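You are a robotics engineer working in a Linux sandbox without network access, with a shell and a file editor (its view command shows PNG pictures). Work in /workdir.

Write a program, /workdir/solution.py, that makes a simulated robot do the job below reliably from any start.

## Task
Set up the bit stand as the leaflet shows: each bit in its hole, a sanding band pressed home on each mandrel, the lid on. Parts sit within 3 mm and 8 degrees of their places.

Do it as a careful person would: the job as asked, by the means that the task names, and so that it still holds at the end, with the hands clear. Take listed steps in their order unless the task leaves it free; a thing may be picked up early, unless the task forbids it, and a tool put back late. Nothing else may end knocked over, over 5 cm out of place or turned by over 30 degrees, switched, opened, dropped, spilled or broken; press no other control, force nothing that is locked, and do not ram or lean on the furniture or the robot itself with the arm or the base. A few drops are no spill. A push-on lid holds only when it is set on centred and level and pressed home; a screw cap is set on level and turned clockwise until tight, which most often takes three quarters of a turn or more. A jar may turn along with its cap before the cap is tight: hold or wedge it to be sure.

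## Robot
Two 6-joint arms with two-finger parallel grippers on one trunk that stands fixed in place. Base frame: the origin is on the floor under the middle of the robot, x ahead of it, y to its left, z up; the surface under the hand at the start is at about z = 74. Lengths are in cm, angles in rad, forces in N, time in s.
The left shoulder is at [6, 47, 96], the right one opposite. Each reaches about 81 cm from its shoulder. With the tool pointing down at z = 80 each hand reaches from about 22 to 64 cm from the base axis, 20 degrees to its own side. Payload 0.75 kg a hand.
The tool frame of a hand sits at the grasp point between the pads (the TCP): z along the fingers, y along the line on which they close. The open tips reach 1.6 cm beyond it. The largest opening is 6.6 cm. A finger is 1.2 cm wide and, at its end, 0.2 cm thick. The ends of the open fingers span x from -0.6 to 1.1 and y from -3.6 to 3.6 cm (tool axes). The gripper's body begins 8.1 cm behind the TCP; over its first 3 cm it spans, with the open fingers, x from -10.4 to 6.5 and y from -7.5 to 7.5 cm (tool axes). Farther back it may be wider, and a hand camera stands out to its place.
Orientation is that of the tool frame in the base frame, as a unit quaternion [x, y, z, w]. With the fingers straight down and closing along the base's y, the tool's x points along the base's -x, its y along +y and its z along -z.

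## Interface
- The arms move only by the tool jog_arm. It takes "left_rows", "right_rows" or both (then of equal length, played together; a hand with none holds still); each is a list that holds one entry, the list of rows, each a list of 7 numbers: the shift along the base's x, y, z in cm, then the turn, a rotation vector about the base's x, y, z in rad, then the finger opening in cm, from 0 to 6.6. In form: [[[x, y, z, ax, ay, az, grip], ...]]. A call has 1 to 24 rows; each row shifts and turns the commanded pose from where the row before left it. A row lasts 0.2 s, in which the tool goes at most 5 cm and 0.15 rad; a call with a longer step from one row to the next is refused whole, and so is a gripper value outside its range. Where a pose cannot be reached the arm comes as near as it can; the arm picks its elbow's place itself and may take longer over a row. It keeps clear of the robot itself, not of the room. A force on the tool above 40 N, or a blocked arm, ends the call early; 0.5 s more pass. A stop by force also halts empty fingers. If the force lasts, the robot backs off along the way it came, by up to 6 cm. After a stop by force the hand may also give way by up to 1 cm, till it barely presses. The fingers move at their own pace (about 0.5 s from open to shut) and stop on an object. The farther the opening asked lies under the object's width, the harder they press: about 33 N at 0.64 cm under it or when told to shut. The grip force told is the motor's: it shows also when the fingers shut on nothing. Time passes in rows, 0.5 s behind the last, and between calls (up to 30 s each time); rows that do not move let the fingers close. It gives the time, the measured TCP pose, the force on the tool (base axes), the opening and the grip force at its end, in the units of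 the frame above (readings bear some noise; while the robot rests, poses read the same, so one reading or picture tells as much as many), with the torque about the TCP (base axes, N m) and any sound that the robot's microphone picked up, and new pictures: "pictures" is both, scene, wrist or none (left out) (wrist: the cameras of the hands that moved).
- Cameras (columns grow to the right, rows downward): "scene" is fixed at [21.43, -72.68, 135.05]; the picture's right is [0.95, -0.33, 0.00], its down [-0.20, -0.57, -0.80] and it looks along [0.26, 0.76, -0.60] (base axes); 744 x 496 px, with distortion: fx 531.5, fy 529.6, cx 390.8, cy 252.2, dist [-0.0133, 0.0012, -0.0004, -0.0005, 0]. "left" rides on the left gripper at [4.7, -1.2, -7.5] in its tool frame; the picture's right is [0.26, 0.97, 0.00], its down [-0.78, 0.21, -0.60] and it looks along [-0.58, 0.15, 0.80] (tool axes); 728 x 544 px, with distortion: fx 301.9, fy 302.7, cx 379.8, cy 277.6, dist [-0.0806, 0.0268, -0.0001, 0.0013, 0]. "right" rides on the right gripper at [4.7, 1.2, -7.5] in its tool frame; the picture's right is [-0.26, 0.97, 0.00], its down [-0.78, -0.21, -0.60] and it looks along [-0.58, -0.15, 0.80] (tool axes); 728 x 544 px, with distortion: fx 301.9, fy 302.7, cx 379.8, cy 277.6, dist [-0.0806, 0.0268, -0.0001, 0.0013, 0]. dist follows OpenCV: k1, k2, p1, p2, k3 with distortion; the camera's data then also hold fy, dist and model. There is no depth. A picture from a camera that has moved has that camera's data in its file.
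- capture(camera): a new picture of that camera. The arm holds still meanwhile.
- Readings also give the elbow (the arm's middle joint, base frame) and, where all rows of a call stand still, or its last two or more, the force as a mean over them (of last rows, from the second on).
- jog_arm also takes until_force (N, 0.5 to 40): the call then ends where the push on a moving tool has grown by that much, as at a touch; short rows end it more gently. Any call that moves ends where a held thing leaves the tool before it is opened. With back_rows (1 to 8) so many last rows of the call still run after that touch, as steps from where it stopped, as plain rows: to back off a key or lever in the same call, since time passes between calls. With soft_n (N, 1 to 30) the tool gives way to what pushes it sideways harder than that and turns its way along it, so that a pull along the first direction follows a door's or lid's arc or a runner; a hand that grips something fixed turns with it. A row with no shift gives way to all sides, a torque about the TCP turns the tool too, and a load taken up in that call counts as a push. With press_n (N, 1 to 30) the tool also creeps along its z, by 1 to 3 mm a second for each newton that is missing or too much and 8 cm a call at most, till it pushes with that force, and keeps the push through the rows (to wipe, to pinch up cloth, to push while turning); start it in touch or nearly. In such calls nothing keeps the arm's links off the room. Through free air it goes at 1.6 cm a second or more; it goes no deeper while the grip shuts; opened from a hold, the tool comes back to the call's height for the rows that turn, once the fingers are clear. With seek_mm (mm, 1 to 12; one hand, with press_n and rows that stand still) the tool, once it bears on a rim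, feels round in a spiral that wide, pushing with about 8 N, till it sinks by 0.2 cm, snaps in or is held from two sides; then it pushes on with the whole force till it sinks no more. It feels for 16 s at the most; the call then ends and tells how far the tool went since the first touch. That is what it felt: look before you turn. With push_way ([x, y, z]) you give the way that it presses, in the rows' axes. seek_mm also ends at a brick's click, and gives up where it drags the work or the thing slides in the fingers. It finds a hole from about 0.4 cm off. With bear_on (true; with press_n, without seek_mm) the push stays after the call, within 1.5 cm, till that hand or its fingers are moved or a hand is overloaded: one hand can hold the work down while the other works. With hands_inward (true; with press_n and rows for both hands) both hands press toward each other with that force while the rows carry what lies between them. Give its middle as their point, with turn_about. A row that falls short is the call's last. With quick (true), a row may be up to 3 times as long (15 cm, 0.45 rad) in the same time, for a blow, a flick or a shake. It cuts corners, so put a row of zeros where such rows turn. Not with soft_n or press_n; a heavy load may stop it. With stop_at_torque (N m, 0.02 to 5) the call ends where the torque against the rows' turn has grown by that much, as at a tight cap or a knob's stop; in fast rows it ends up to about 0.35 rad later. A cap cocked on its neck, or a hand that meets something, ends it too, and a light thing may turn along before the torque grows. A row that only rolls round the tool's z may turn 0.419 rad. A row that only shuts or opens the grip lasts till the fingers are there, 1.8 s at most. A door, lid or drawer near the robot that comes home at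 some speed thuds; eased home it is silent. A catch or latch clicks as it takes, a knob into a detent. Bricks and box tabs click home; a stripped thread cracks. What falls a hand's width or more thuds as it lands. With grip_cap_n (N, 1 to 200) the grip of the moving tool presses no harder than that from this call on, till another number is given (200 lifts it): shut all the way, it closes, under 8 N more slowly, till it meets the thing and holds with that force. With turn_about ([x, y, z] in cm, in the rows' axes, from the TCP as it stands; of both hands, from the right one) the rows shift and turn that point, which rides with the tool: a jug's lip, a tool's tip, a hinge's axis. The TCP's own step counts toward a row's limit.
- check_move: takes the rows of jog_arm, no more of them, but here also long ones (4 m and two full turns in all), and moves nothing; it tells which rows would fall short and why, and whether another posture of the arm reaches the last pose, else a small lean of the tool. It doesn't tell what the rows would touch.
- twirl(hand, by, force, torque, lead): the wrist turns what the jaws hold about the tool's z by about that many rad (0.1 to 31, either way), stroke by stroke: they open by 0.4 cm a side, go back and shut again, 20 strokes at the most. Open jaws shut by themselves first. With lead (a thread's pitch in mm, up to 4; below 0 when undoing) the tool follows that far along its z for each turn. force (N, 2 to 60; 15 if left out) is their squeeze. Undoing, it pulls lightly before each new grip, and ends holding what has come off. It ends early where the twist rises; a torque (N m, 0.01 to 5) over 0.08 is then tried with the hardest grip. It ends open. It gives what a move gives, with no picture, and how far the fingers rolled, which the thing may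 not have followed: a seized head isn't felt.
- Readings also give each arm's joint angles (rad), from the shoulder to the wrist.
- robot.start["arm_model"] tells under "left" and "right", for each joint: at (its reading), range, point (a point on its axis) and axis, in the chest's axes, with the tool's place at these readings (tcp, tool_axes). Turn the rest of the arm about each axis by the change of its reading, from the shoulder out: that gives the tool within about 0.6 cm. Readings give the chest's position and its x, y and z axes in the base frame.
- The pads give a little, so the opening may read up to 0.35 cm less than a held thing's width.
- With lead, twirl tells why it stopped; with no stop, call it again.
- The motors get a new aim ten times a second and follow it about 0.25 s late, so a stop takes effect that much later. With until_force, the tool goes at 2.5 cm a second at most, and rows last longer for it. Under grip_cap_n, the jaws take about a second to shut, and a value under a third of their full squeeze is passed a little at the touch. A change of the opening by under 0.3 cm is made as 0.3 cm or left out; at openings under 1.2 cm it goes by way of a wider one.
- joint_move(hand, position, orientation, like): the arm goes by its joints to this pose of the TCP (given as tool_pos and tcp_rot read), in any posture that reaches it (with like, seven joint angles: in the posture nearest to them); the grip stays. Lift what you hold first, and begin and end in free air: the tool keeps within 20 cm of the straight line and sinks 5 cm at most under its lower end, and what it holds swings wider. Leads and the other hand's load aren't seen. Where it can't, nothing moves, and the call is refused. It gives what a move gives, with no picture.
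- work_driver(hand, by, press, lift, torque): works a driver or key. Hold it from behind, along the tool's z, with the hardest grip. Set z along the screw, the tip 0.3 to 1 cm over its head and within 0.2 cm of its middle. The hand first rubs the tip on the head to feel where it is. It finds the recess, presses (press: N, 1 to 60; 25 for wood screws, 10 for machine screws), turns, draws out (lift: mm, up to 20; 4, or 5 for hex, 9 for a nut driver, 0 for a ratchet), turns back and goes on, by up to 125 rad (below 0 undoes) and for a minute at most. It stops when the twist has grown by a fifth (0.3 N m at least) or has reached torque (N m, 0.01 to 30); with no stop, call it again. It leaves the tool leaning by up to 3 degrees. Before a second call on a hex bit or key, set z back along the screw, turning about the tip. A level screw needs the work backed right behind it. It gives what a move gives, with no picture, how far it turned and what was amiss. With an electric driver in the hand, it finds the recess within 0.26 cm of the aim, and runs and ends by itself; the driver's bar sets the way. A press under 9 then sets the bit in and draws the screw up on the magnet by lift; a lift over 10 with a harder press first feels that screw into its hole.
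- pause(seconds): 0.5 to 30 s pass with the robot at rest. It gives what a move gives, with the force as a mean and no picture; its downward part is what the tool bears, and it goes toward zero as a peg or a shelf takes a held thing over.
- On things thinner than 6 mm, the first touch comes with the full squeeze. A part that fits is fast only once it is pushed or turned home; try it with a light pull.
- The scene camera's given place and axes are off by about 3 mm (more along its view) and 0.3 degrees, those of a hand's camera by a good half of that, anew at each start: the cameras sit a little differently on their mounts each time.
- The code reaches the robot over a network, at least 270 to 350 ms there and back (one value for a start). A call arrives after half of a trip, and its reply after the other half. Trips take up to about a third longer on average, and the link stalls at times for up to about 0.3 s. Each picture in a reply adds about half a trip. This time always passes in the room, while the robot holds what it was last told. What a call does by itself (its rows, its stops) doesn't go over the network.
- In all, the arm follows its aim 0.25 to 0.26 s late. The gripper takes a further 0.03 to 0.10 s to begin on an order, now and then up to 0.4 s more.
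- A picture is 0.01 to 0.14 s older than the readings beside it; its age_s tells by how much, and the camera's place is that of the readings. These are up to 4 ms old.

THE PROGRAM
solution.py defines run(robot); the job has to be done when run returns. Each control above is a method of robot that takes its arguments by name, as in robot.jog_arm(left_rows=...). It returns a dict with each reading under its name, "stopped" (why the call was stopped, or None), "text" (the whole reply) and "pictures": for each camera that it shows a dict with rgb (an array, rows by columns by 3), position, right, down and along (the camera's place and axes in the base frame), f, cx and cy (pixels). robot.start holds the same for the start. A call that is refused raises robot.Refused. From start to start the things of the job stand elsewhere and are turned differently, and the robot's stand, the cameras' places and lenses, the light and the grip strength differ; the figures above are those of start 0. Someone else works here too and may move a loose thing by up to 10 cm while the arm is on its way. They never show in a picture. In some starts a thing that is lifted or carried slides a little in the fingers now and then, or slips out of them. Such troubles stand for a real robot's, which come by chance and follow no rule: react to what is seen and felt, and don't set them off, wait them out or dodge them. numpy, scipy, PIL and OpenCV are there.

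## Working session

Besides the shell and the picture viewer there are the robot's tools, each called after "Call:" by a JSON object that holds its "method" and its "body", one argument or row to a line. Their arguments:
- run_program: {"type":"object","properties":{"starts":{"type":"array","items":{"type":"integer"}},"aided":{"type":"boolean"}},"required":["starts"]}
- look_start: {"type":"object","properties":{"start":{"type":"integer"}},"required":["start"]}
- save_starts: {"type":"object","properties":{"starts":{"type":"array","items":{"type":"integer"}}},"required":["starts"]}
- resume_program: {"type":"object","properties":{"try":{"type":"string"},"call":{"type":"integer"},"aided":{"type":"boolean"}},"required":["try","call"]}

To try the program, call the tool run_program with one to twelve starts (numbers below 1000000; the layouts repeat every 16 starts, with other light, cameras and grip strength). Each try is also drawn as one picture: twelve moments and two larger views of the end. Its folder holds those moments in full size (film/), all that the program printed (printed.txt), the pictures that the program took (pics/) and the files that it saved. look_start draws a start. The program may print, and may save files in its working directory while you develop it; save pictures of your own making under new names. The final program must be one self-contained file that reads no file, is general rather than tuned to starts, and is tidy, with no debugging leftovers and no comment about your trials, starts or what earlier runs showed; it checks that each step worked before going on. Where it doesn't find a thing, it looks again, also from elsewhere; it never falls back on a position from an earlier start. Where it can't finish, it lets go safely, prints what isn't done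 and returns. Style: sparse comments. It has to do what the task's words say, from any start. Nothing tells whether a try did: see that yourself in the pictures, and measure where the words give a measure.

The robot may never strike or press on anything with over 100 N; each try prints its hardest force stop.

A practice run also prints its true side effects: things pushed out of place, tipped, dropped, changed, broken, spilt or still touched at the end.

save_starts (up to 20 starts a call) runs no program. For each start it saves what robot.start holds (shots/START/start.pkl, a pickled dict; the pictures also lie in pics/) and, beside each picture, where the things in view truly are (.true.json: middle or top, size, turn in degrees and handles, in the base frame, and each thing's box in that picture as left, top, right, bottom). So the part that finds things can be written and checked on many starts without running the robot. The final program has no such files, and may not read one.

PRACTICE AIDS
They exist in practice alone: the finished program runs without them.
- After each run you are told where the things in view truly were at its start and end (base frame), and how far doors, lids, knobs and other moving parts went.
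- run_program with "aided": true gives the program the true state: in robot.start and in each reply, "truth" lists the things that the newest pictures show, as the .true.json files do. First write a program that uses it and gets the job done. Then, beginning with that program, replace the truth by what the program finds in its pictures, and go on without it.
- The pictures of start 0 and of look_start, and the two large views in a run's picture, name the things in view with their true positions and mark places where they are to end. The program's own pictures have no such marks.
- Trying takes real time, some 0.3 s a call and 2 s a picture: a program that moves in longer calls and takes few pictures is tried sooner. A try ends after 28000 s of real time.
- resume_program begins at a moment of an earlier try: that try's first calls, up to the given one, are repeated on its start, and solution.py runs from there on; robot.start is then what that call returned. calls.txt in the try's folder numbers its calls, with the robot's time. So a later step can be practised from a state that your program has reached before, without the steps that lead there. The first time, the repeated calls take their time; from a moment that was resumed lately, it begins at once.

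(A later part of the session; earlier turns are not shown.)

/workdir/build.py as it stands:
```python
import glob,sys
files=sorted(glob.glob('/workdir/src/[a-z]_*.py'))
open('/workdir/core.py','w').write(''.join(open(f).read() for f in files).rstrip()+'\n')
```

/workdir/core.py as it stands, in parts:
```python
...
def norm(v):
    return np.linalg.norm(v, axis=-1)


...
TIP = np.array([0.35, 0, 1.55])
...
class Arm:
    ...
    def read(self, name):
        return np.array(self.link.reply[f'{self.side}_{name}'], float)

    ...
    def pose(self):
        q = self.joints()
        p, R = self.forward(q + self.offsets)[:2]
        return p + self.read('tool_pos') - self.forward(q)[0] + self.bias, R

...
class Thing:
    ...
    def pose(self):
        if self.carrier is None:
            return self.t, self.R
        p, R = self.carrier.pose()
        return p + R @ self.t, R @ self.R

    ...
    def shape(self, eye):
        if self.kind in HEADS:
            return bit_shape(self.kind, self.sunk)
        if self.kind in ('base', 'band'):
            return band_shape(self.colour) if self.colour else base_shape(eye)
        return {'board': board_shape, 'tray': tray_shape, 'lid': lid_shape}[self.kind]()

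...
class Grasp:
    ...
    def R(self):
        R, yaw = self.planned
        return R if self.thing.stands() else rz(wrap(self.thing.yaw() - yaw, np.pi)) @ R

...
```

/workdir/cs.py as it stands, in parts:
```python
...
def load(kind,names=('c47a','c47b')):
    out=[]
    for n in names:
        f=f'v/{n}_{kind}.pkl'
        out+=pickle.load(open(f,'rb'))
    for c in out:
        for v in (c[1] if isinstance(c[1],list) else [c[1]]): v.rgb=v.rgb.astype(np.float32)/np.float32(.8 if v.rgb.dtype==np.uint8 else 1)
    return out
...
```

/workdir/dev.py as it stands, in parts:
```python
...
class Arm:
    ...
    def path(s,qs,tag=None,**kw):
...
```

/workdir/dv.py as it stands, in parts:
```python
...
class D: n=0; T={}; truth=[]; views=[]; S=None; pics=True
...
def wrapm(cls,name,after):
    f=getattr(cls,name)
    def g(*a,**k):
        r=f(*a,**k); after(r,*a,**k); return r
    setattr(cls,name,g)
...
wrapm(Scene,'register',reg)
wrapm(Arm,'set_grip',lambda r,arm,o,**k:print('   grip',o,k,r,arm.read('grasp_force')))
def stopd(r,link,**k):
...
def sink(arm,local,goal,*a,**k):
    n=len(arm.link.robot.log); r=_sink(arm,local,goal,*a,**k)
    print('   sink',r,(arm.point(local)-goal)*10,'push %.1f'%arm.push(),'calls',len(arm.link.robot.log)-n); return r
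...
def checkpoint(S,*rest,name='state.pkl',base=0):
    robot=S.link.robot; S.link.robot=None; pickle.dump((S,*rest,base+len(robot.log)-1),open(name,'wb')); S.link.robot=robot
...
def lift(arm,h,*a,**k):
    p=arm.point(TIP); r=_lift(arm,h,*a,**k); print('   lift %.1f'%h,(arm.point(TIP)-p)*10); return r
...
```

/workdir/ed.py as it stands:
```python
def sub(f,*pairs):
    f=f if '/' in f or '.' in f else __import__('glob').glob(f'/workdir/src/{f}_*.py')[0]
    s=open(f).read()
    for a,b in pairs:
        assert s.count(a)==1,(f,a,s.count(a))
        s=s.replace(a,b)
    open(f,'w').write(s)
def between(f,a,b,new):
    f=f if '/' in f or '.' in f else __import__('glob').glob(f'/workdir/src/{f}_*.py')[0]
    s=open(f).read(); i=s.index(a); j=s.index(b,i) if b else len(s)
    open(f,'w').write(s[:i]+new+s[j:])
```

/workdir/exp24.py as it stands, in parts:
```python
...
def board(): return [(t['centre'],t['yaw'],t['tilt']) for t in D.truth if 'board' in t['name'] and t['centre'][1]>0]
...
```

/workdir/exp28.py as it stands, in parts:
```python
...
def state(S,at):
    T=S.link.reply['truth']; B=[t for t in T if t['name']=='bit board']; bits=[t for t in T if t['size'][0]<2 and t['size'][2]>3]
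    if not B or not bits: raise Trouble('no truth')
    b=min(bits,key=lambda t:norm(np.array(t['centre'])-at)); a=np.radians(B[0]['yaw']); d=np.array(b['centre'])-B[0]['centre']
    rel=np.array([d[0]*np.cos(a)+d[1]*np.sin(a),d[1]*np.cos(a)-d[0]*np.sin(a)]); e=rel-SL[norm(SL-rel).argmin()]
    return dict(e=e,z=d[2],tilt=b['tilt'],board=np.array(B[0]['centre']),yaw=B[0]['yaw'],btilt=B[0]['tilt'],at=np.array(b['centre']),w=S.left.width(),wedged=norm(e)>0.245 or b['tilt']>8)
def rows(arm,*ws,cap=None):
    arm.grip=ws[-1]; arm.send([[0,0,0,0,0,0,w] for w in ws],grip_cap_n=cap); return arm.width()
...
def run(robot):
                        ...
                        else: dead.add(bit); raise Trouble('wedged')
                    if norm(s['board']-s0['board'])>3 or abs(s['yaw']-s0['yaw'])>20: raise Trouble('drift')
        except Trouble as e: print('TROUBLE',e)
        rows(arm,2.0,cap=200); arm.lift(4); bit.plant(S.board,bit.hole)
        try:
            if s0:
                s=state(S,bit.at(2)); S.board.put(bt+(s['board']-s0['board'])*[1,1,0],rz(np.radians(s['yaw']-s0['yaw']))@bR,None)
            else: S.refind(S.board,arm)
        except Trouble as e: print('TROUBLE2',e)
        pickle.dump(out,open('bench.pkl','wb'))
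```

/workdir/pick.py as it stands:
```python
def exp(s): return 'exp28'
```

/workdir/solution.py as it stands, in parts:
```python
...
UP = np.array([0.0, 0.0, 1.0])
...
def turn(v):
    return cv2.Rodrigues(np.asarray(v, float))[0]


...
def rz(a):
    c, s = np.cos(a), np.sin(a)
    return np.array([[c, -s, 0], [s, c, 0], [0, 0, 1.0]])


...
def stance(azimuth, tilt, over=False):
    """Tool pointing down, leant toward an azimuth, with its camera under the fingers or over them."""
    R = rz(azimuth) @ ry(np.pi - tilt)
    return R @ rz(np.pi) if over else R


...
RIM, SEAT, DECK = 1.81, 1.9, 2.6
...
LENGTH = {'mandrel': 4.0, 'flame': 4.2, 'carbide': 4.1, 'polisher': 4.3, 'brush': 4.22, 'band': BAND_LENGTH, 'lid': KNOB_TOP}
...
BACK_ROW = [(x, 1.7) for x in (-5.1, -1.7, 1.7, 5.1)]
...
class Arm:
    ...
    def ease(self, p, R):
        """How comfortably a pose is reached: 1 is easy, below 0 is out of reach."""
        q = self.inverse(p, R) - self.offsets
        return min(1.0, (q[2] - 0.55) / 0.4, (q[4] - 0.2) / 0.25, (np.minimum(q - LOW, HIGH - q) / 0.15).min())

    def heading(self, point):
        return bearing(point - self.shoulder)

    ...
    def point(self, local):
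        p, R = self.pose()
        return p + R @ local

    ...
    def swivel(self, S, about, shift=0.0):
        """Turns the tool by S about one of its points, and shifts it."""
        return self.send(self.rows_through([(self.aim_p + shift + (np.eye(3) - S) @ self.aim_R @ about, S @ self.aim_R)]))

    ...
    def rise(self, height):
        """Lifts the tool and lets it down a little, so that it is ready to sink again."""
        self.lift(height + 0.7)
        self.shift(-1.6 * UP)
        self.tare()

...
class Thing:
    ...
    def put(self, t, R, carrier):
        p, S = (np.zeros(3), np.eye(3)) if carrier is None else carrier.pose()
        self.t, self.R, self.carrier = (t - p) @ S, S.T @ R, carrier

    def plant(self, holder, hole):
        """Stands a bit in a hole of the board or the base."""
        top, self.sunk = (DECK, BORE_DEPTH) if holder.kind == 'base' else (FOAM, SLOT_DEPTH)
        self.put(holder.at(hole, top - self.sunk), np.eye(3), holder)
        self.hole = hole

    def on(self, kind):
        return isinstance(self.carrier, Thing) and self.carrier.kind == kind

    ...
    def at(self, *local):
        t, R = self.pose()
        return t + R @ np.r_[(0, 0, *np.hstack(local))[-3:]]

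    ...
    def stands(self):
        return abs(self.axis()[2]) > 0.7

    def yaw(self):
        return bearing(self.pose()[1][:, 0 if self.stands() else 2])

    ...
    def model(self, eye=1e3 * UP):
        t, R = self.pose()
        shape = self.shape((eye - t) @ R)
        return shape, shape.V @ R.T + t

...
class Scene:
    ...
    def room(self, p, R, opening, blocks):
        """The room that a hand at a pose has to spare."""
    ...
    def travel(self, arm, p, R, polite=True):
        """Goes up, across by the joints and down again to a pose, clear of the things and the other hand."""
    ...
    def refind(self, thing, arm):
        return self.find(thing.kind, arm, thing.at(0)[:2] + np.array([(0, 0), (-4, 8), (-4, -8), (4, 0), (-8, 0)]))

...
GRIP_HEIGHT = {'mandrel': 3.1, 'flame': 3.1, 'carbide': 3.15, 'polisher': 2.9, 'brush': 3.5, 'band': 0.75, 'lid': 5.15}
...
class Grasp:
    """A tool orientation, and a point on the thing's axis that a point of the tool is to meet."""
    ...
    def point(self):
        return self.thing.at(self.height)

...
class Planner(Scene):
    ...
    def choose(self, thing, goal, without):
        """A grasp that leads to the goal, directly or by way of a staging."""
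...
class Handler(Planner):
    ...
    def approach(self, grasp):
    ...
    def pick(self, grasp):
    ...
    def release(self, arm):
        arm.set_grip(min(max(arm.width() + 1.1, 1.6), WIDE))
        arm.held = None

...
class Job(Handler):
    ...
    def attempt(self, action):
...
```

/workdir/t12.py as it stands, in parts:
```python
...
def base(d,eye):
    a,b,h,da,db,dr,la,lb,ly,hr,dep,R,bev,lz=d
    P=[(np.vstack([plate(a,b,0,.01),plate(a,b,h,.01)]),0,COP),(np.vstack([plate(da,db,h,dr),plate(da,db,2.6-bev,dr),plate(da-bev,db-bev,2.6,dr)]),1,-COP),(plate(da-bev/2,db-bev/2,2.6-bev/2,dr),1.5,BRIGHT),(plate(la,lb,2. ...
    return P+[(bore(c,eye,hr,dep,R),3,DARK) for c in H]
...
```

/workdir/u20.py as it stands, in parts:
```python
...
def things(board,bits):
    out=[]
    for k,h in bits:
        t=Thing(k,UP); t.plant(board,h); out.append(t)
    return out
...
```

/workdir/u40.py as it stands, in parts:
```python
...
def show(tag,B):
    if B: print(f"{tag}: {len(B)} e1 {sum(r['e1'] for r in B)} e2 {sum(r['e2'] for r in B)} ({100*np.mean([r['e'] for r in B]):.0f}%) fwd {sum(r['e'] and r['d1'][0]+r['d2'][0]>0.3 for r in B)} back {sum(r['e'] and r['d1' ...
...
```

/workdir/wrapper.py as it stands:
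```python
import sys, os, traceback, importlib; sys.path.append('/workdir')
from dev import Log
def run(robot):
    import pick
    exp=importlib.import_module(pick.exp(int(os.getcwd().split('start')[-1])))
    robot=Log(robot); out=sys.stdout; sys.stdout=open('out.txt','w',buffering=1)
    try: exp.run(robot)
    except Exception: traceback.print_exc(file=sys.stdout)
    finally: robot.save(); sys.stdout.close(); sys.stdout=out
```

```bash
cd /workdir && cat > u41.py <<'E'
from u40 import *
A=[r for r in A if abs(r['cross'][1])<0.4 and -0.1<r['cross'][0]<0.85 and abs(r['H'])<0.75]
print(len(A))
for lo in np.arange(0.5,1.1,0.08): show('T %.2f'%lo,[r for r in A if lo<=r['T']<lo+0.08])
for n in range(8): show(f'n {n}',[r for r in A if r['n']==n])
def logit(X,y,names):
    X=np.c_[np.ones(len(y)),X]; w=np.zeros(X.shape[1])
    for _ in range(30):
        p=1/(1+np.exp(-X@w)); H=X.T@(X*(p*(1-p))[:,None])+1e-3*np.eye(len(w)); w+=np.linalg.solve(H,X.T@(y-p)-1e-3*w)
    print(' '.join(f'{n} {a:.2f}({a/s:.1f})' for n,a,s in zip(['c']+names,w,np.sqrt(np.diag(np.linalg.inv(H))))))
F={'T':lambda r:r['T']-.7,'H':lambda r:r['H'],'H2':lambda r:r['H']**2,'x':lambda r:r['cross'][0]-.42,'x2':lambda r:(r['cross'][0]-.42)**2,'|y|':lambda r:abs(r['cross'][1]),'ang':lambda r:r['ang']/45,'roll':lambda r:abs(r['R'][2,1]),'lean':lambda r:r['a']['tilt']/3,
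   'near12':lambda r:r['first']=='near12','near4':lambda r:r['first']=='near4','step':lambda r:r['first']=='step','s24':lambda r:r['second']==24,'flame':lambda r:r['kind']=='flame','carb':lambda r:r['kind']=='carbide'}
X=np.array([[f(r) for f in F.values()] for r in A],float)
for key in ('e','W','S'): print(key,end=': '); logit(X,np.array([r[key] for r in A],float),list(F))
print('roll',np.percentile([r['R'][2,1] for r in A],[5,25,50,75,95]))
for lo in np.arange(-.7,.7,.2): show('H %.1f'%lo,[r for r in A if lo<=r['H']<lo+.2])
B=[r for r in A if r['W']]; print('wedged w/o event',sum(not r['e'] for r in B),len(B))
for r in B:
    if r['S']: print(r['kind'][:4],r['first'],r['second'],'T%.2f H%.2f x%.2f y%.2f a%.0f'%(r['T'],r['H'],*r['cross'][:2],r['ang']),r['d1'],r['d2'],r['m']['w'],r['b']['w'],[int(r[k]['wedged']) for k in 'ambs'],r['s']['e'],r['s']['tilt'],r['stays'])
E
python u41.py 066
```

```text
1994
T 0.50: 25 e1 0 e2 1 (4%) fwd 1 back 0 wedged 0 stays 0 dead 0
T 0.58: 168 e1 4 e2 3 (4%) fwd 5 back 2 wedged 1 stays 0 dead 0
T 0.66: 299 e1 6 e2 6 (4%) fwd 5 back 5 wedged 3 stays 2 dead 2
T 0.74: 768 e1 28 e2 8 (5%) fwd 28 back 3 wedged 11 stays 7 dead 5
T 0.82: 592 e1 59 e2 13 (12%) fwd 59 back 5 wedged 22 stays 9 dead 5
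T 0.90: 127 e1 12 e2 8 (16%) fwd 15 back 2 wedged 1 stays 1 dead 0
T 0.98: 15 e1 2 e2 0 (13%) fwd 1 back 0 wedged 0 stays 0 dead 0
n 0: 266 e1 11 e2 4 (6%) fwd 11 back 1 wedged 2 stays 0 dead 0
n 1: 271 e1 10 e2 5 (6%) fwd 11 back 3 wedged 4 stays 2 dead 1
n 2: 248 e1 18 e2 5 (9%) fwd 15 back 5 wedged 8 stays 4 dead 3
n 3: 265 e1 22 e2 5 (10%) fwd 19 back 4 wedged 6 stays 4 dead 2
n 4: 239 e1 16 e2 5 (9%) fwd 17 back 1 wedged 5 stays 3 dead 2
n 5: 243 e1 13 e2 10 (9%) fwd 20 back 0 wedged 6 stays 2 dead 1
n 6: 231 e1 13 e2 2 (6%) fwd 14 back 1 wedged 5 stays 3 dead 2
n 7: 231 e1 8 e2 3 (5%) fwd 7 back 2 wedged 2 stays 1 dead 1
e: c -6.07(-13.1) T 3.13(2.2) H 1.68(6.1) H2 1.05(1.3) x -1.03(-1.9) x2 1.10(0.6) |y| -2.90(-2.1) ang 1.27(3.3) roll 11.88(8.2) lean 0.53(3.0) near12 -0.48(-1.6) near4 0.21(0.9) step 0.15(0.6) s24 -0.02(-0.1) flame 1.06(4.7) carb 1.00(3.8)
W: c -6.07(-7.9) T 1.56(0.6) H 1.95(3.2) H2 -1.84(-1.1) x -2.17(-1.7) x2 -1.76(-0.4) |y| -3.07(-1.2) ang 1.01(1.5) roll 9.82(4.0) lean 0.44(1.4) near12 -1.09(-2.2) near4 -0.88(-1.9) step -0.94(-2.0) s24 0.85(2.3) flame 0.20(0.5) carb 0.44(0.9)
S: c -8.22(-7.5) T 1.80(0.5) H 1.98(2.1) H2 -1.66(-0.7) x -2.60(-1.4) x2 0.48(0.1) |y| 1.61(0.5) ang 1.77(1.9) roll 6.86(1.9) lean 1.03(2.5) near12 -0.59(-0.9) near4 -0.80(-1.2) step -0.64(-1.0) s24 0.76(1.5) flame 0.88(1.5) carb 0.31(0.4)
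roll [-0.22 -0.12 -0.03  0.09  0.2 ]
H -0.7: 181 e1 8 e2 2 (6%) fwd 6 back 2 wedged 1 stays 1 dead 1
H -0.5: 380 e1 9 e2 2 (3%) fwd 7 back 2 wedged 1 stays 0 dead 0
H -0.3: 362 e1 12 e2 7 (5%) fwd 15 back 1 wedged 8 stays 2 dead 1
H -0.1: 276 e1 18 e2 2 (7%) fwd 18 back 1 wedged 4 stays 3 dead 3
H 0.1: 332 e1 25 e2 7 (10%) fwd 28 back 4 wedged 11 stays 6 dead 3
H 0.3: 332 e1 25 e2 15 (12%) fwd 31 back 5 wedged 9 stays 5 dead 3
H 0.5: 115 e1 12 e2 4 (14%) fwd 7 back 2 wedged 4 stays 2 dead 1
wedged w/o event 7 38
flam step 24 T0.86 H-0.13 x0.13 y0.16 a4 [0.38 0.34 0.  ] [0. 0. 0.] 0.28 0.16 [0, 1, 1, 1] [0.14 0.27] 0 3
mand near4 200 T0.84 H0.45 x0.41 y0.02 a32 [ 0.8  -0.03  0.  ] [0. 0. 0.] 0.0 0.0 [1, 1, 1, 1] [0.18 0.25] 2 1
carb step 200 T0.80 H0.03 x0.15 y-0.17 a33 [0.12 0.57 0.  ] [ 0.14  0.01 -0.1 ] 0.14 0.0 [0, 1, 1, 1] [0.2  0.21] 20 3
flam cap12 200 T0.78 H-0.66 x0.37 y-0.25 a39 [ 0.36 -0.17  0.  ] [0. 0. 0.] 0.0 0.0 [1, 1, 1, 1] [0.09 0.36] 1 3
carb cap12 24 T0.69 H0.47 x0.06 y-0.06 a25 [0.07 0.07 0.1 ] [ 0.5  -0.05 -0.2 ] 0.53 0.0 [0, 0, 1, 1] [ 0.19 -0.15] 17 3
flam cap12 24 T0.94 H0.16 x0.49 y-0.01 a16 [0.36 0.48 0.  ] [ 0.36 -0.02  0.  ] 0.49 0.0 [0, 0, 0, 1] [-0.18  0.17] 3 1
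mand cap12 24 T0.78 H0.12 x0.07 y-0.11 a21 [ 0.81 -0.   -0.1 ] [0. 0. 0.] 0.0 0.0 [0, 0, 0, 1] [0.25 0.22] 2 1
mand near12 24 T0.83 H0.12 x0.54 y0.15 a1 [ 0.07 -0.39  0.1 ] [0. 0. 0.] 0.55 0.51 [0, 1, 1, 1] [-0.17  0.16] 17 3
mand cap12 24 T0.88 H-0.16 x0.31 y-0.05 a45 [ 0.11  0.17 -0.1 ] [0.25 0.2  0.1 ] 0.74 0.47 [0, 0, 1, 1] [ 0.05 -0.14] 15 1
mand cap12 200 T0.88 H0.40 x0.19 y-0.10 a25 [ 0.52 -0.14  0.  ] [0. 0. 0.] 0.0 0.0 [1, 1, 1, 1] [0.06 0.29] 5 3
mand cap12 24 T0.74 H0.44 x-0.08 y-0.11 a19 [0.49 0.12 0.  ] [0. 0. 0.] 0.1 0.1 [0, 1, 1, 1] [-0.26 -0.02] 1 1
mand near4 24 T0.83 H0.13 x-0.04 y0.11 a38 [ 0.65 -0.63 -0.2 ] [ 0.07 -0.07  0.1 ] 0.0 0.0 [0, 1, 1, 1] [ 0.17 -0.21] 19 3
flam near12 200 T0.90 H0.58 x0.17 y-0.17 a10 [ 0.3   0.01 -0.1 ] [-0.01  0.2   0.  ] 0.0 0.0 [0, 1, 1, 1] [-0.24  0.01] 15 2
carb near4 24 T0.75 H-0.09 x0.32 y-0.11 a31 [0. 0. 0.] [0. 0. 0.] 0.6 0.52 [0, 1, 1, 1] [-0.11 -0.13] 10 3
carb near12 200 T0.83 H0.53 x0.16 y-0.06 a17 [ 0.09 -0.05  0.  ] [-0.26 -0.43  0.  ] 0.58 0.58 [0, 0, 1, 1] [-0.12  0.09] 17 3
flam near4 24 T0.84 H0.15 x0.68 y0.04 a32 [ 0.65 -0.47  0.  ] [ 0.08 -0.06 -0.1 ] 0.0 0.0 [0, 0, 1, 1] [0.16 0.2 ] 3 1
carb near12 24 T0.73 H0.43 x0.16 y-0.04 a9 [-0.49  0.58  0.1 ] [-0.1  -0.03  0.  ] 0.63 0.63 [0, 1, 1, 1] [0.12 0.07] 15 3
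mand step 24 T0.78 H0.11 x0.11 y-0.25 a10 [ 0.45 -0.01 -0.1 ] [-0.09  0.05  0.1 ] 0.2 0.0 [0, 1, 1, 1] [-0.02 -0.16] 10 3
mand step 24 T0.78 H0.03 x0.08 y0.06 a38 [0.03 0.22 0.  ] [ 0.17 -0.11  0.  ] 0.55 0.48 [0, 1, 1, 1] [-0.16 -0.13] 17 3
```

```bash
cd /workdir && cat > u42.py <<'E'
from u40 import *
import dev
from scipy.spatial.transform import Rotation as Ro
A=[r for r in A if abs(r['cross'][1])<0.4 and -0.1<r['cross'][0]<0.85 and abs(r['H'])<0.75]
E=[-.4,-.2,-.15,-.11,-.08,-.05,-.025,0,.025,.05,.08,.11,.15,.2,.4]
for lo,hi in zip(E,E[1:]): show('roll %.3f'%lo,[r for r in A if lo<=r['R'][2,1]<hi])
first={}
for r in A: first.setdefault((r['run'],r['visit']),r)
print('first closings: roll',np.percentile([abs(r['R'][2,1]) for r in first.values()],[10,50,75,90,98]).round(3)); show('first',list(first.values()))
B=pickle.load(open('/tmp/A.pkl','rb'))
E
python u42.py 066; ls -d runs/0[45]*/log.pkl | wc -l; ls runs/05*/log.pkl | cut -d/ -f2 | tr '\n' ' '
```

```text
roll -0.400: 153 e1 21 e2 8 (19%) fwd 23 back 0 wedged 5 stays 3 dead 1
roll -0.200: 198 e1 20 e2 8 (14%) fwd 23 back 1 wedged 8 stays 4 dead 3
roll -0.150: 177 e1 12 e2 4 (9%) fwd 11 back 1 wedged 4 stays 3 dead 2
roll -0.110: 171 e1 7 e2 1 (5%) fwd 5 back 2 wedged 1 stays 0 dead 0
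roll -0.080: 181 e1 0 e2 0 (0%) fwd 0 back 0 wedged 0 stays 0 dead 0
roll -0.050: 139 e1 1 e2 0 (1%) fwd 1 back 0 wedged 1 stays 1 dead 0
roll -0.025: 101 e1 2 e2 0 (2%) fwd 1 back 1 wedged 0 stays 0 dead 0
roll 0.000: 100 e1 0 e2 0 (0%) fwd 0 back 0 wedged 0 stays 0 dead 0
roll 0.025: 112 e1 2 e2 2 (4%) fwd 3 back 1 wedged 1 stays 1 dead 1
roll 0.050: 143 e1 7 e2 4 (8%) fwd 5 back 3 wedged 3 stays 2 dead 2
roll 0.080: 129 e1 3 e2 1 (3%) fwd 3 back 0 wedged 1 stays 0 dead 0
roll 0.110: 134 e1 9 e2 2 (8%) fwd 7 back 4 wedged 3 stays 2 dead 1
roll 0.150: 137 e1 12 e2 6 (13%) fwd 15 back 3 wedged 6 stays 2 dead 2
roll 0.200: 119 e1 15 e2 3 (15%) fwd 17 back 1 wedged 5 stays 1 dead 0
first closings: roll [0.   0.02 0.03 0.05 0.07]
first: 73 e1 0 e2 1 (1%) fwd 1 back 0 wedged 0 stays 0 dead 0
30
054_start30 054_start34 054_start37 054_start38 054_start39 054_start47 055_start48 055_start49 055_start50 055_start51 055_start52 055_start53 055_start54 055_start55 055_start56 055_start57 055_start58 055_start59 057_start72 057_start73 057_start74 057_start75 057_start76 057_start77 057_start78 057_start79 057_start80 057_start81 057_start82 057_start83 
```

```bash
cd /workdir && cat > u43.py <<'E'
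import pickle,glob,sys,os,numpy as np,dev,core
from core import *
np.set_printoptions(precision=2,suppress=True,linewidth=200)
out=[]
for d in sorted(sum((glob.glob(f'runs/{t}_start*') for t in sys.argv[1:]),[])):
    if not os.path.exists(d+'/log.pkl'): continue
    L=pickle.load(open(d+'/log.pkl','rb')); C=[pickle.load(open(f,'rb')) for f in sorted(glob.glob(d+'/s[0-9]*.pkl'))]
    if not C: continue
    last=-9
    for k,(n,kw,r,_) in enumerate(L):
        if 'grip_cap_n' not in kw: continue
        side='left' if 'left_rows' in kw else 'right'
        if k-last>1:
            S=min(C,key=lambda c:abs(c[-1]-k))[0]; arm=getattr(S,side); S.link.reply=L[k-1][2]; p,R=arm.pose(); tip=p+R@TIP
            T=[t for t in L[k-1][2]['truth'] if t['size'][0]<2]; b=min(T,key=lambda t:norm(np.array(t['centre'])-tip))
            kind='lid' if tip[2]>78.9 and norm(np.array(b['centre'])-tip)>2 else 'bit' if b['size'][2]>3 and b['tilt']<30 and 'sanding' not in b['name'] and tip[1]>15 else 'lying' if 60<b['tilt']<120 else 'other'
            rec=dict(run=d[5:],k=k,kind=kind,name=b['name'],roll=R[2,1],T=np.arccos(-R[2,2]),stop=False,ws=[],F=0,z=tip[2],cap=kw['grip_cap_n']); out.append(rec)
        last=k; rec['stop']|=bool(r['stopped']); rec['ws'].append(r[side+'_grip_width']); rec['F']=max(rec['F'],norm(np.array(r[side+'_contact_force'])))
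for kind in ('bit','lying','other','lid'):
    B=[r for r in out if r['kind']==kind]
    if B: print(kind,len(B),'roll',np.percentile([abs(r['roll']) for r in B],[10,50,75,90,98]).round(3),'T',np.percentile([r['T'] for r in B],[10,50,90]),'F',np.percentile([r['F'] for r in B],[50,90,98]))
for r in out:
    if r['stop'] or r['kind']=='bit' and (r['ws'][-1]<0.36 or r['ws'][0]>0.62 and r['cap']==12): print(r['run'],r['k'],r['kind'],r['name'][:14],'roll %.3f T %.2f z %.2f'%(r['roll'],r['T'],r['z']),r['stop'],r['ws'],r['cap'])
E
python u43.py 054 055 057
```

```text
Traceback (most recent call last):
  File "/workdir/u43.py", line 7, in <module>
    L=pickle.load(open(d+'/log.pkl','rb')); C=[pickle.load(open(f,'rb')) for f in sorted(glob.glob(d+'/s[0-9]*.pkl'))]
EOFError: Ran out of input
```

```bash
cd /workdir && sed -i "s|    if not os.path.exists(d+'/log.pkl'): continue|    if not os.path.exists(d+'/log.pkl') or not os.path.getsize(d+'/log.pkl'): continue|; s|for f in sorted(glob.glob(d+'/s\[0-9\]\*.pkl'))\]|for f in sorted(glob.glob(d+'/s[0-9]*.pkl')) if os.path.getsize(f)]|" u43.py && python u43.py 054 055 057; df -h /workdir | tail -1
```

```text
/dev/vda        252G   40G   42G  49% /Traceback (most recent call last):
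  File "/workdir/u43.py", line 7, in <module>
    L=pickle.load(open(d+'/log.pkl','rb')); C=[pickle.load(open(f,'rb')) for f in sorted(glob.glob(d+'/s[0-9]*.pkl')) if os.path.getsize(f)]
EOFError: Ran out of input
```

```bash
cd /workdir && python - <<'E'
s=open('u43.py').read()
s=s.replace("    L=pickle.load(open(d+'/log.pkl','rb')); C=[pickle.load(open(f,'rb')) for f in sorted(glob.glob(d+'/s[0-9]*.pkl')) if os.path.getsize(f)]\n","    try: L=pickle.load(open(d+'/log.pkl','rb')); C=[pickle.load(open(f,'rb')) for f in sorted(glob.glob(d+'/s[0-9]*.pkl')) if os.path.getsize(f)]\n    except Exception as e: print('skip',d,e); continue\n")
open('u43.py','w').write(s)
E
python u43.py 054 055 057
```

```text
skip runs/054_start30 Ran out of input
bit 233 roll [0.   0.   0.01 0.02 0.04] T [0.27 0.36 0.54] F [4.47 6.07 7.42]
lying 244 roll [0.   0.01 0.01 0.02 0.03] T [0.37 0.72 0.85] F [ 9.51 12.54 14.25]
other 75 roll [0.   0.01 0.01 0.02 0.04] T [0.74 0.75 0.83] F [4.44 7.02 8.78]
lid 34 roll [0.   0.   0.01 0.03 0.05] T [0.47 0.63 0.83] F [4.54 5.51 6.38]
055_start50 553 lying brown sanding  roll 0.004 T 0.71 z 74.03 True [1.0] 24
055_start50 2091 lying blue sanding b roll 0.031 T 0.73 z 74.19 True [1.29] 24
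055_start51 516 lying brown sanding  roll 0.010 T 0.72 z 74.59 True [0.78] 24
057_start72 821 lying yellow sanding roll 0.007 T 0.54 z 74.29 True [0.76] 24
057_start76 771 lying brown sanding  roll 0.028 T 0.68 z 74.41 True [1.63] 24
057_start76 838 lying brown sanding  roll 0.021 T 0.62 z 74.39 True [1.93] 24
057_start76 1282 lying yellow sanding roll 0.005 T 0.84 z 74.46 True [1.3] 24
057_start76 1346 lying yellow sanding roll 0.022 T 0.72 z 74.42 True [1.0] 24
057_start76 2057 lying blue sanding b roll 0.003 T 0.73 z 74.37 True [0.73] 24
057_start78 862 other yellow sanding roll -0.010 T 0.74 z 78.71 True [0.0] 24
```

```bash
cd /workdir && cat runs/059_start90/printed.txt runs/059_start91/printed.txt && python - <<'E'
from ed import sub
sub('h',("""    def in_hand(self):
""","""    def lower(self, over=0.0, force=5.0, step=0.2):
        \"\"\"Lowers the hand to a height over the grasp, and keeps it turned as planned.\"\"\"
        return self.arm.sink(self.on_tool, self.point() + over * UP, force, step, steer=lambda: self.R() @ self.arm.pose()[1].T)

    def in_hand(self):
"""),
("""                yield Grasp(arm, thing, stance(arm.heading(thing.at(0)) + turned, tilt, inverted), height, [0.42 - 0.12 * inverted, 0, 1.55],
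                            3.2 if thing.kind == 'lid' else 2.0, 0.2 * abs(turned) + 0.6 * abs(tilt - best))
""","""                azimuth = arm.heading(thing.at(0)) + turned
                oblique = thing.on('board') and np.sin(2 * (azimuth - thing.carrier.yaw())) ** 2  # a slot's corners are its weak spots
                yield Grasp(arm, thing, stance(azimuth, tilt, inverted), height, [0.42 - 0.12 * inverted, 0, 1.55],
                            3.2 if thing.kind == 'lid' else 2.0, 0.2 * abs(turned) + 0.6 * abs(tilt - best) + 0.3 * oblique)
"""),
("""            arm.sink(grasp.on_tool, grasp.point(), step=0.2)
""","""            grasp.lower()
"""),
("""        over = (thing.model()[1][:, 2].max() + 0.4 - grasp.point()[2] if thing.stands() else 1.1) * UP
        arm.sink(grasp.on_tool, grasp.point() + over, step=0.3)
""","""        grasp.lower(thing.model()[1][:, 2].max() + 0.4 - grasp.point()[2] if thing.stands() else 1.1, step=0.3)
"""),
("""            if not arm.sink(grasp.on_tool, grasp.point() - 1.0 * UP, 4.0, step=0.2):
""","""            if not grasp.lower(-1.0, 4.0):
"""))
E
python build.py; cat > exp29.py <<'E'
from dv import *
from exp28 import state, rows
import os
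def run(robot):
    D.pics=True; D.cap=99999; robot.save=lambda:None
    S=D.S=Job(robot); S.search=lambda *a:None; S.attempt(S.calibrate); S.attempt(S.survey); arm=S.left
    rng=np.random.default_rng(int(os.getcwd().split('start')[-1])); out=[]; t0=time.time()
    bits=sorted([t for t in S.things if t.kind in ('flame','carbide','mandrel')],key=lambda b:(b.kind=='mandrel',rng.random())); cur={}
    def tell(tag):
        if 'at' not in cur: return
        try: s=state(S,cur['at'])
        except Trouble: return
        cur['at']=s['at']; print(f"  T {tag} w{s['w']} e{s['e']} z{s['z']:.1f} tilt{s['tilt']} board{s['board']} {s['yaw']} {s['btilt']} roll {arm.pose()[1][2,1]:.3f} call {len(robot.log)-1}")
    for name in ('set_grip','lift','rock','climb'): wrapm(Arm,name,lambda r,*a,name=name,**k:tell(name))
    for bit in bits:
        if time.time()-t0>1100: break
        blocks=S.blocks([bit]); L=LENGTH[bit.kind]; s0=s=None; cur.clear(); D.pics=False
        for _ in range(200):
            az=arm.heading(bit.at(0))+rng.uniform(-.7,.7); g=Grasp(arm,bit,stance(az,0.72),GRIP_HEIGHT[bit.kind],[0.35,0,1.55],2.0,0)
            if np.sin(2*(az-S.board.yaw()))**2>0.3 and min(arm.ease(g.p()+h*UP,g.R()) for h in (0,4))>0.2 and S.room(g.p(),g.R(),2.0,blocks)>0.05: break
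        else: continue
        try:
            S.unrest=0.2; S.approach(g); s=s0=state(S,bit.at(L/2)); off=bit.at(L/2)-s0['at']; bt,bR=S.board.pose(); R0=g.R(); g.height+=0.15
            for n in range(70):
                bit.put(s['at']+off-L/2*UP,np.eye(3),None)
                if n%10==0: g.planned=(turn(rng.choice([-1,1])*0.22*rz(az)[:,0])@R0,0); arm.swivel(g.R()@arm.pose()[1].T,g.on_tool)
                if norm(arm.point(g.on_tool)-g.point())>0.3: arm.rise(1.4); g.lower(step=0.3)
                rows(arm,0,0,0,cap=12); rows(arm,0,cap=24); rows(arm,2.0); s=state(S,s['at'])
                if s['wedged'] or norm(s['board']-s0['board'])>3: break
        except Trouble as e: print('TROUBLE',e)
        rows(arm,2.0,cap=200); arm.lift(4); bit.plant(S.board,bit.hole)
        try:
            S.refind(S.board,arm)
            if not s or not state(S,s['at'])['wedged']: continue
        except Trouble as e: print('TROUBLE2',e); continue
        D.pics=True; cur['at']=s['at']; print('=====',bit,'closings',n,'#%d'%D.n); tell('wedged'); checkpoint(S,bit,s['at'],name=f'w{len(out)}.pkl')
        rec=dict(kind=bit.kind,a=s,tries=0,ok=False,call=len(robot.log)-1); out.append(rec); goal=S.base.at(BACK_ROW[1],DECK-1.2)
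        def act():
            if bit.carrier is arm: return
            if not bit.sunk: print('  LOST'); rec['lost']=True; return
            S.wanted=bit; rec['tries']+=1; S.pick(S.choose(bit,goal,())); tell('picked')
        try: S.attempt(act); rec['ok']=bit.carrier is arm
        except Trouble as t: print('  GAVE UP',t)
        try: rec['b']=state(S,cur['at'])
        except Trouble: pass
        print('  RESULT',rec['kind'],rec['ok'],rec['tries']); cur.clear(); pickle.dump(out,open('bench.pkl','wb'))
        if arm.held:
            S.travel(arm,np.array([30,40+len(out),80.]),stance(0,0.2)); S.release(arm); S.things.remove(bit)
        if arm.held or S.loose.get(bit.name) is bit: break
E
echo "def exp(s): return 'exp29'" > pick.py; cp wrapper.py solution.py
```

```text
Trying again: the brown band is not where it was.
Trying again: the carbide has slipped out of the fingers.
Trying again: the carbide has slipped out of the fingers.
Trying again: the carbide has slipped out of the fingers.
Trying again: the fingers got no good hold of the carbide.
Trying again: the carbide has slipped out of the fingers.
Trying again: the fingers got no good hold of the carbide.
Trying again: the carbide has slipped out of the fingers.
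Trying again: the carbide has slipped out of the fingers.
Stopping: the carbide has slipped out of the fingers.
Not done: carbide, polisher, brush, lid.
Trying again: the brown band is not where it was.
Trying again: the brown band is not where it was.
Trying again: the flame has slipped out of the fingers.
Trying again: the fingers got no good hold of the flame.
The bit stand is set up.
```

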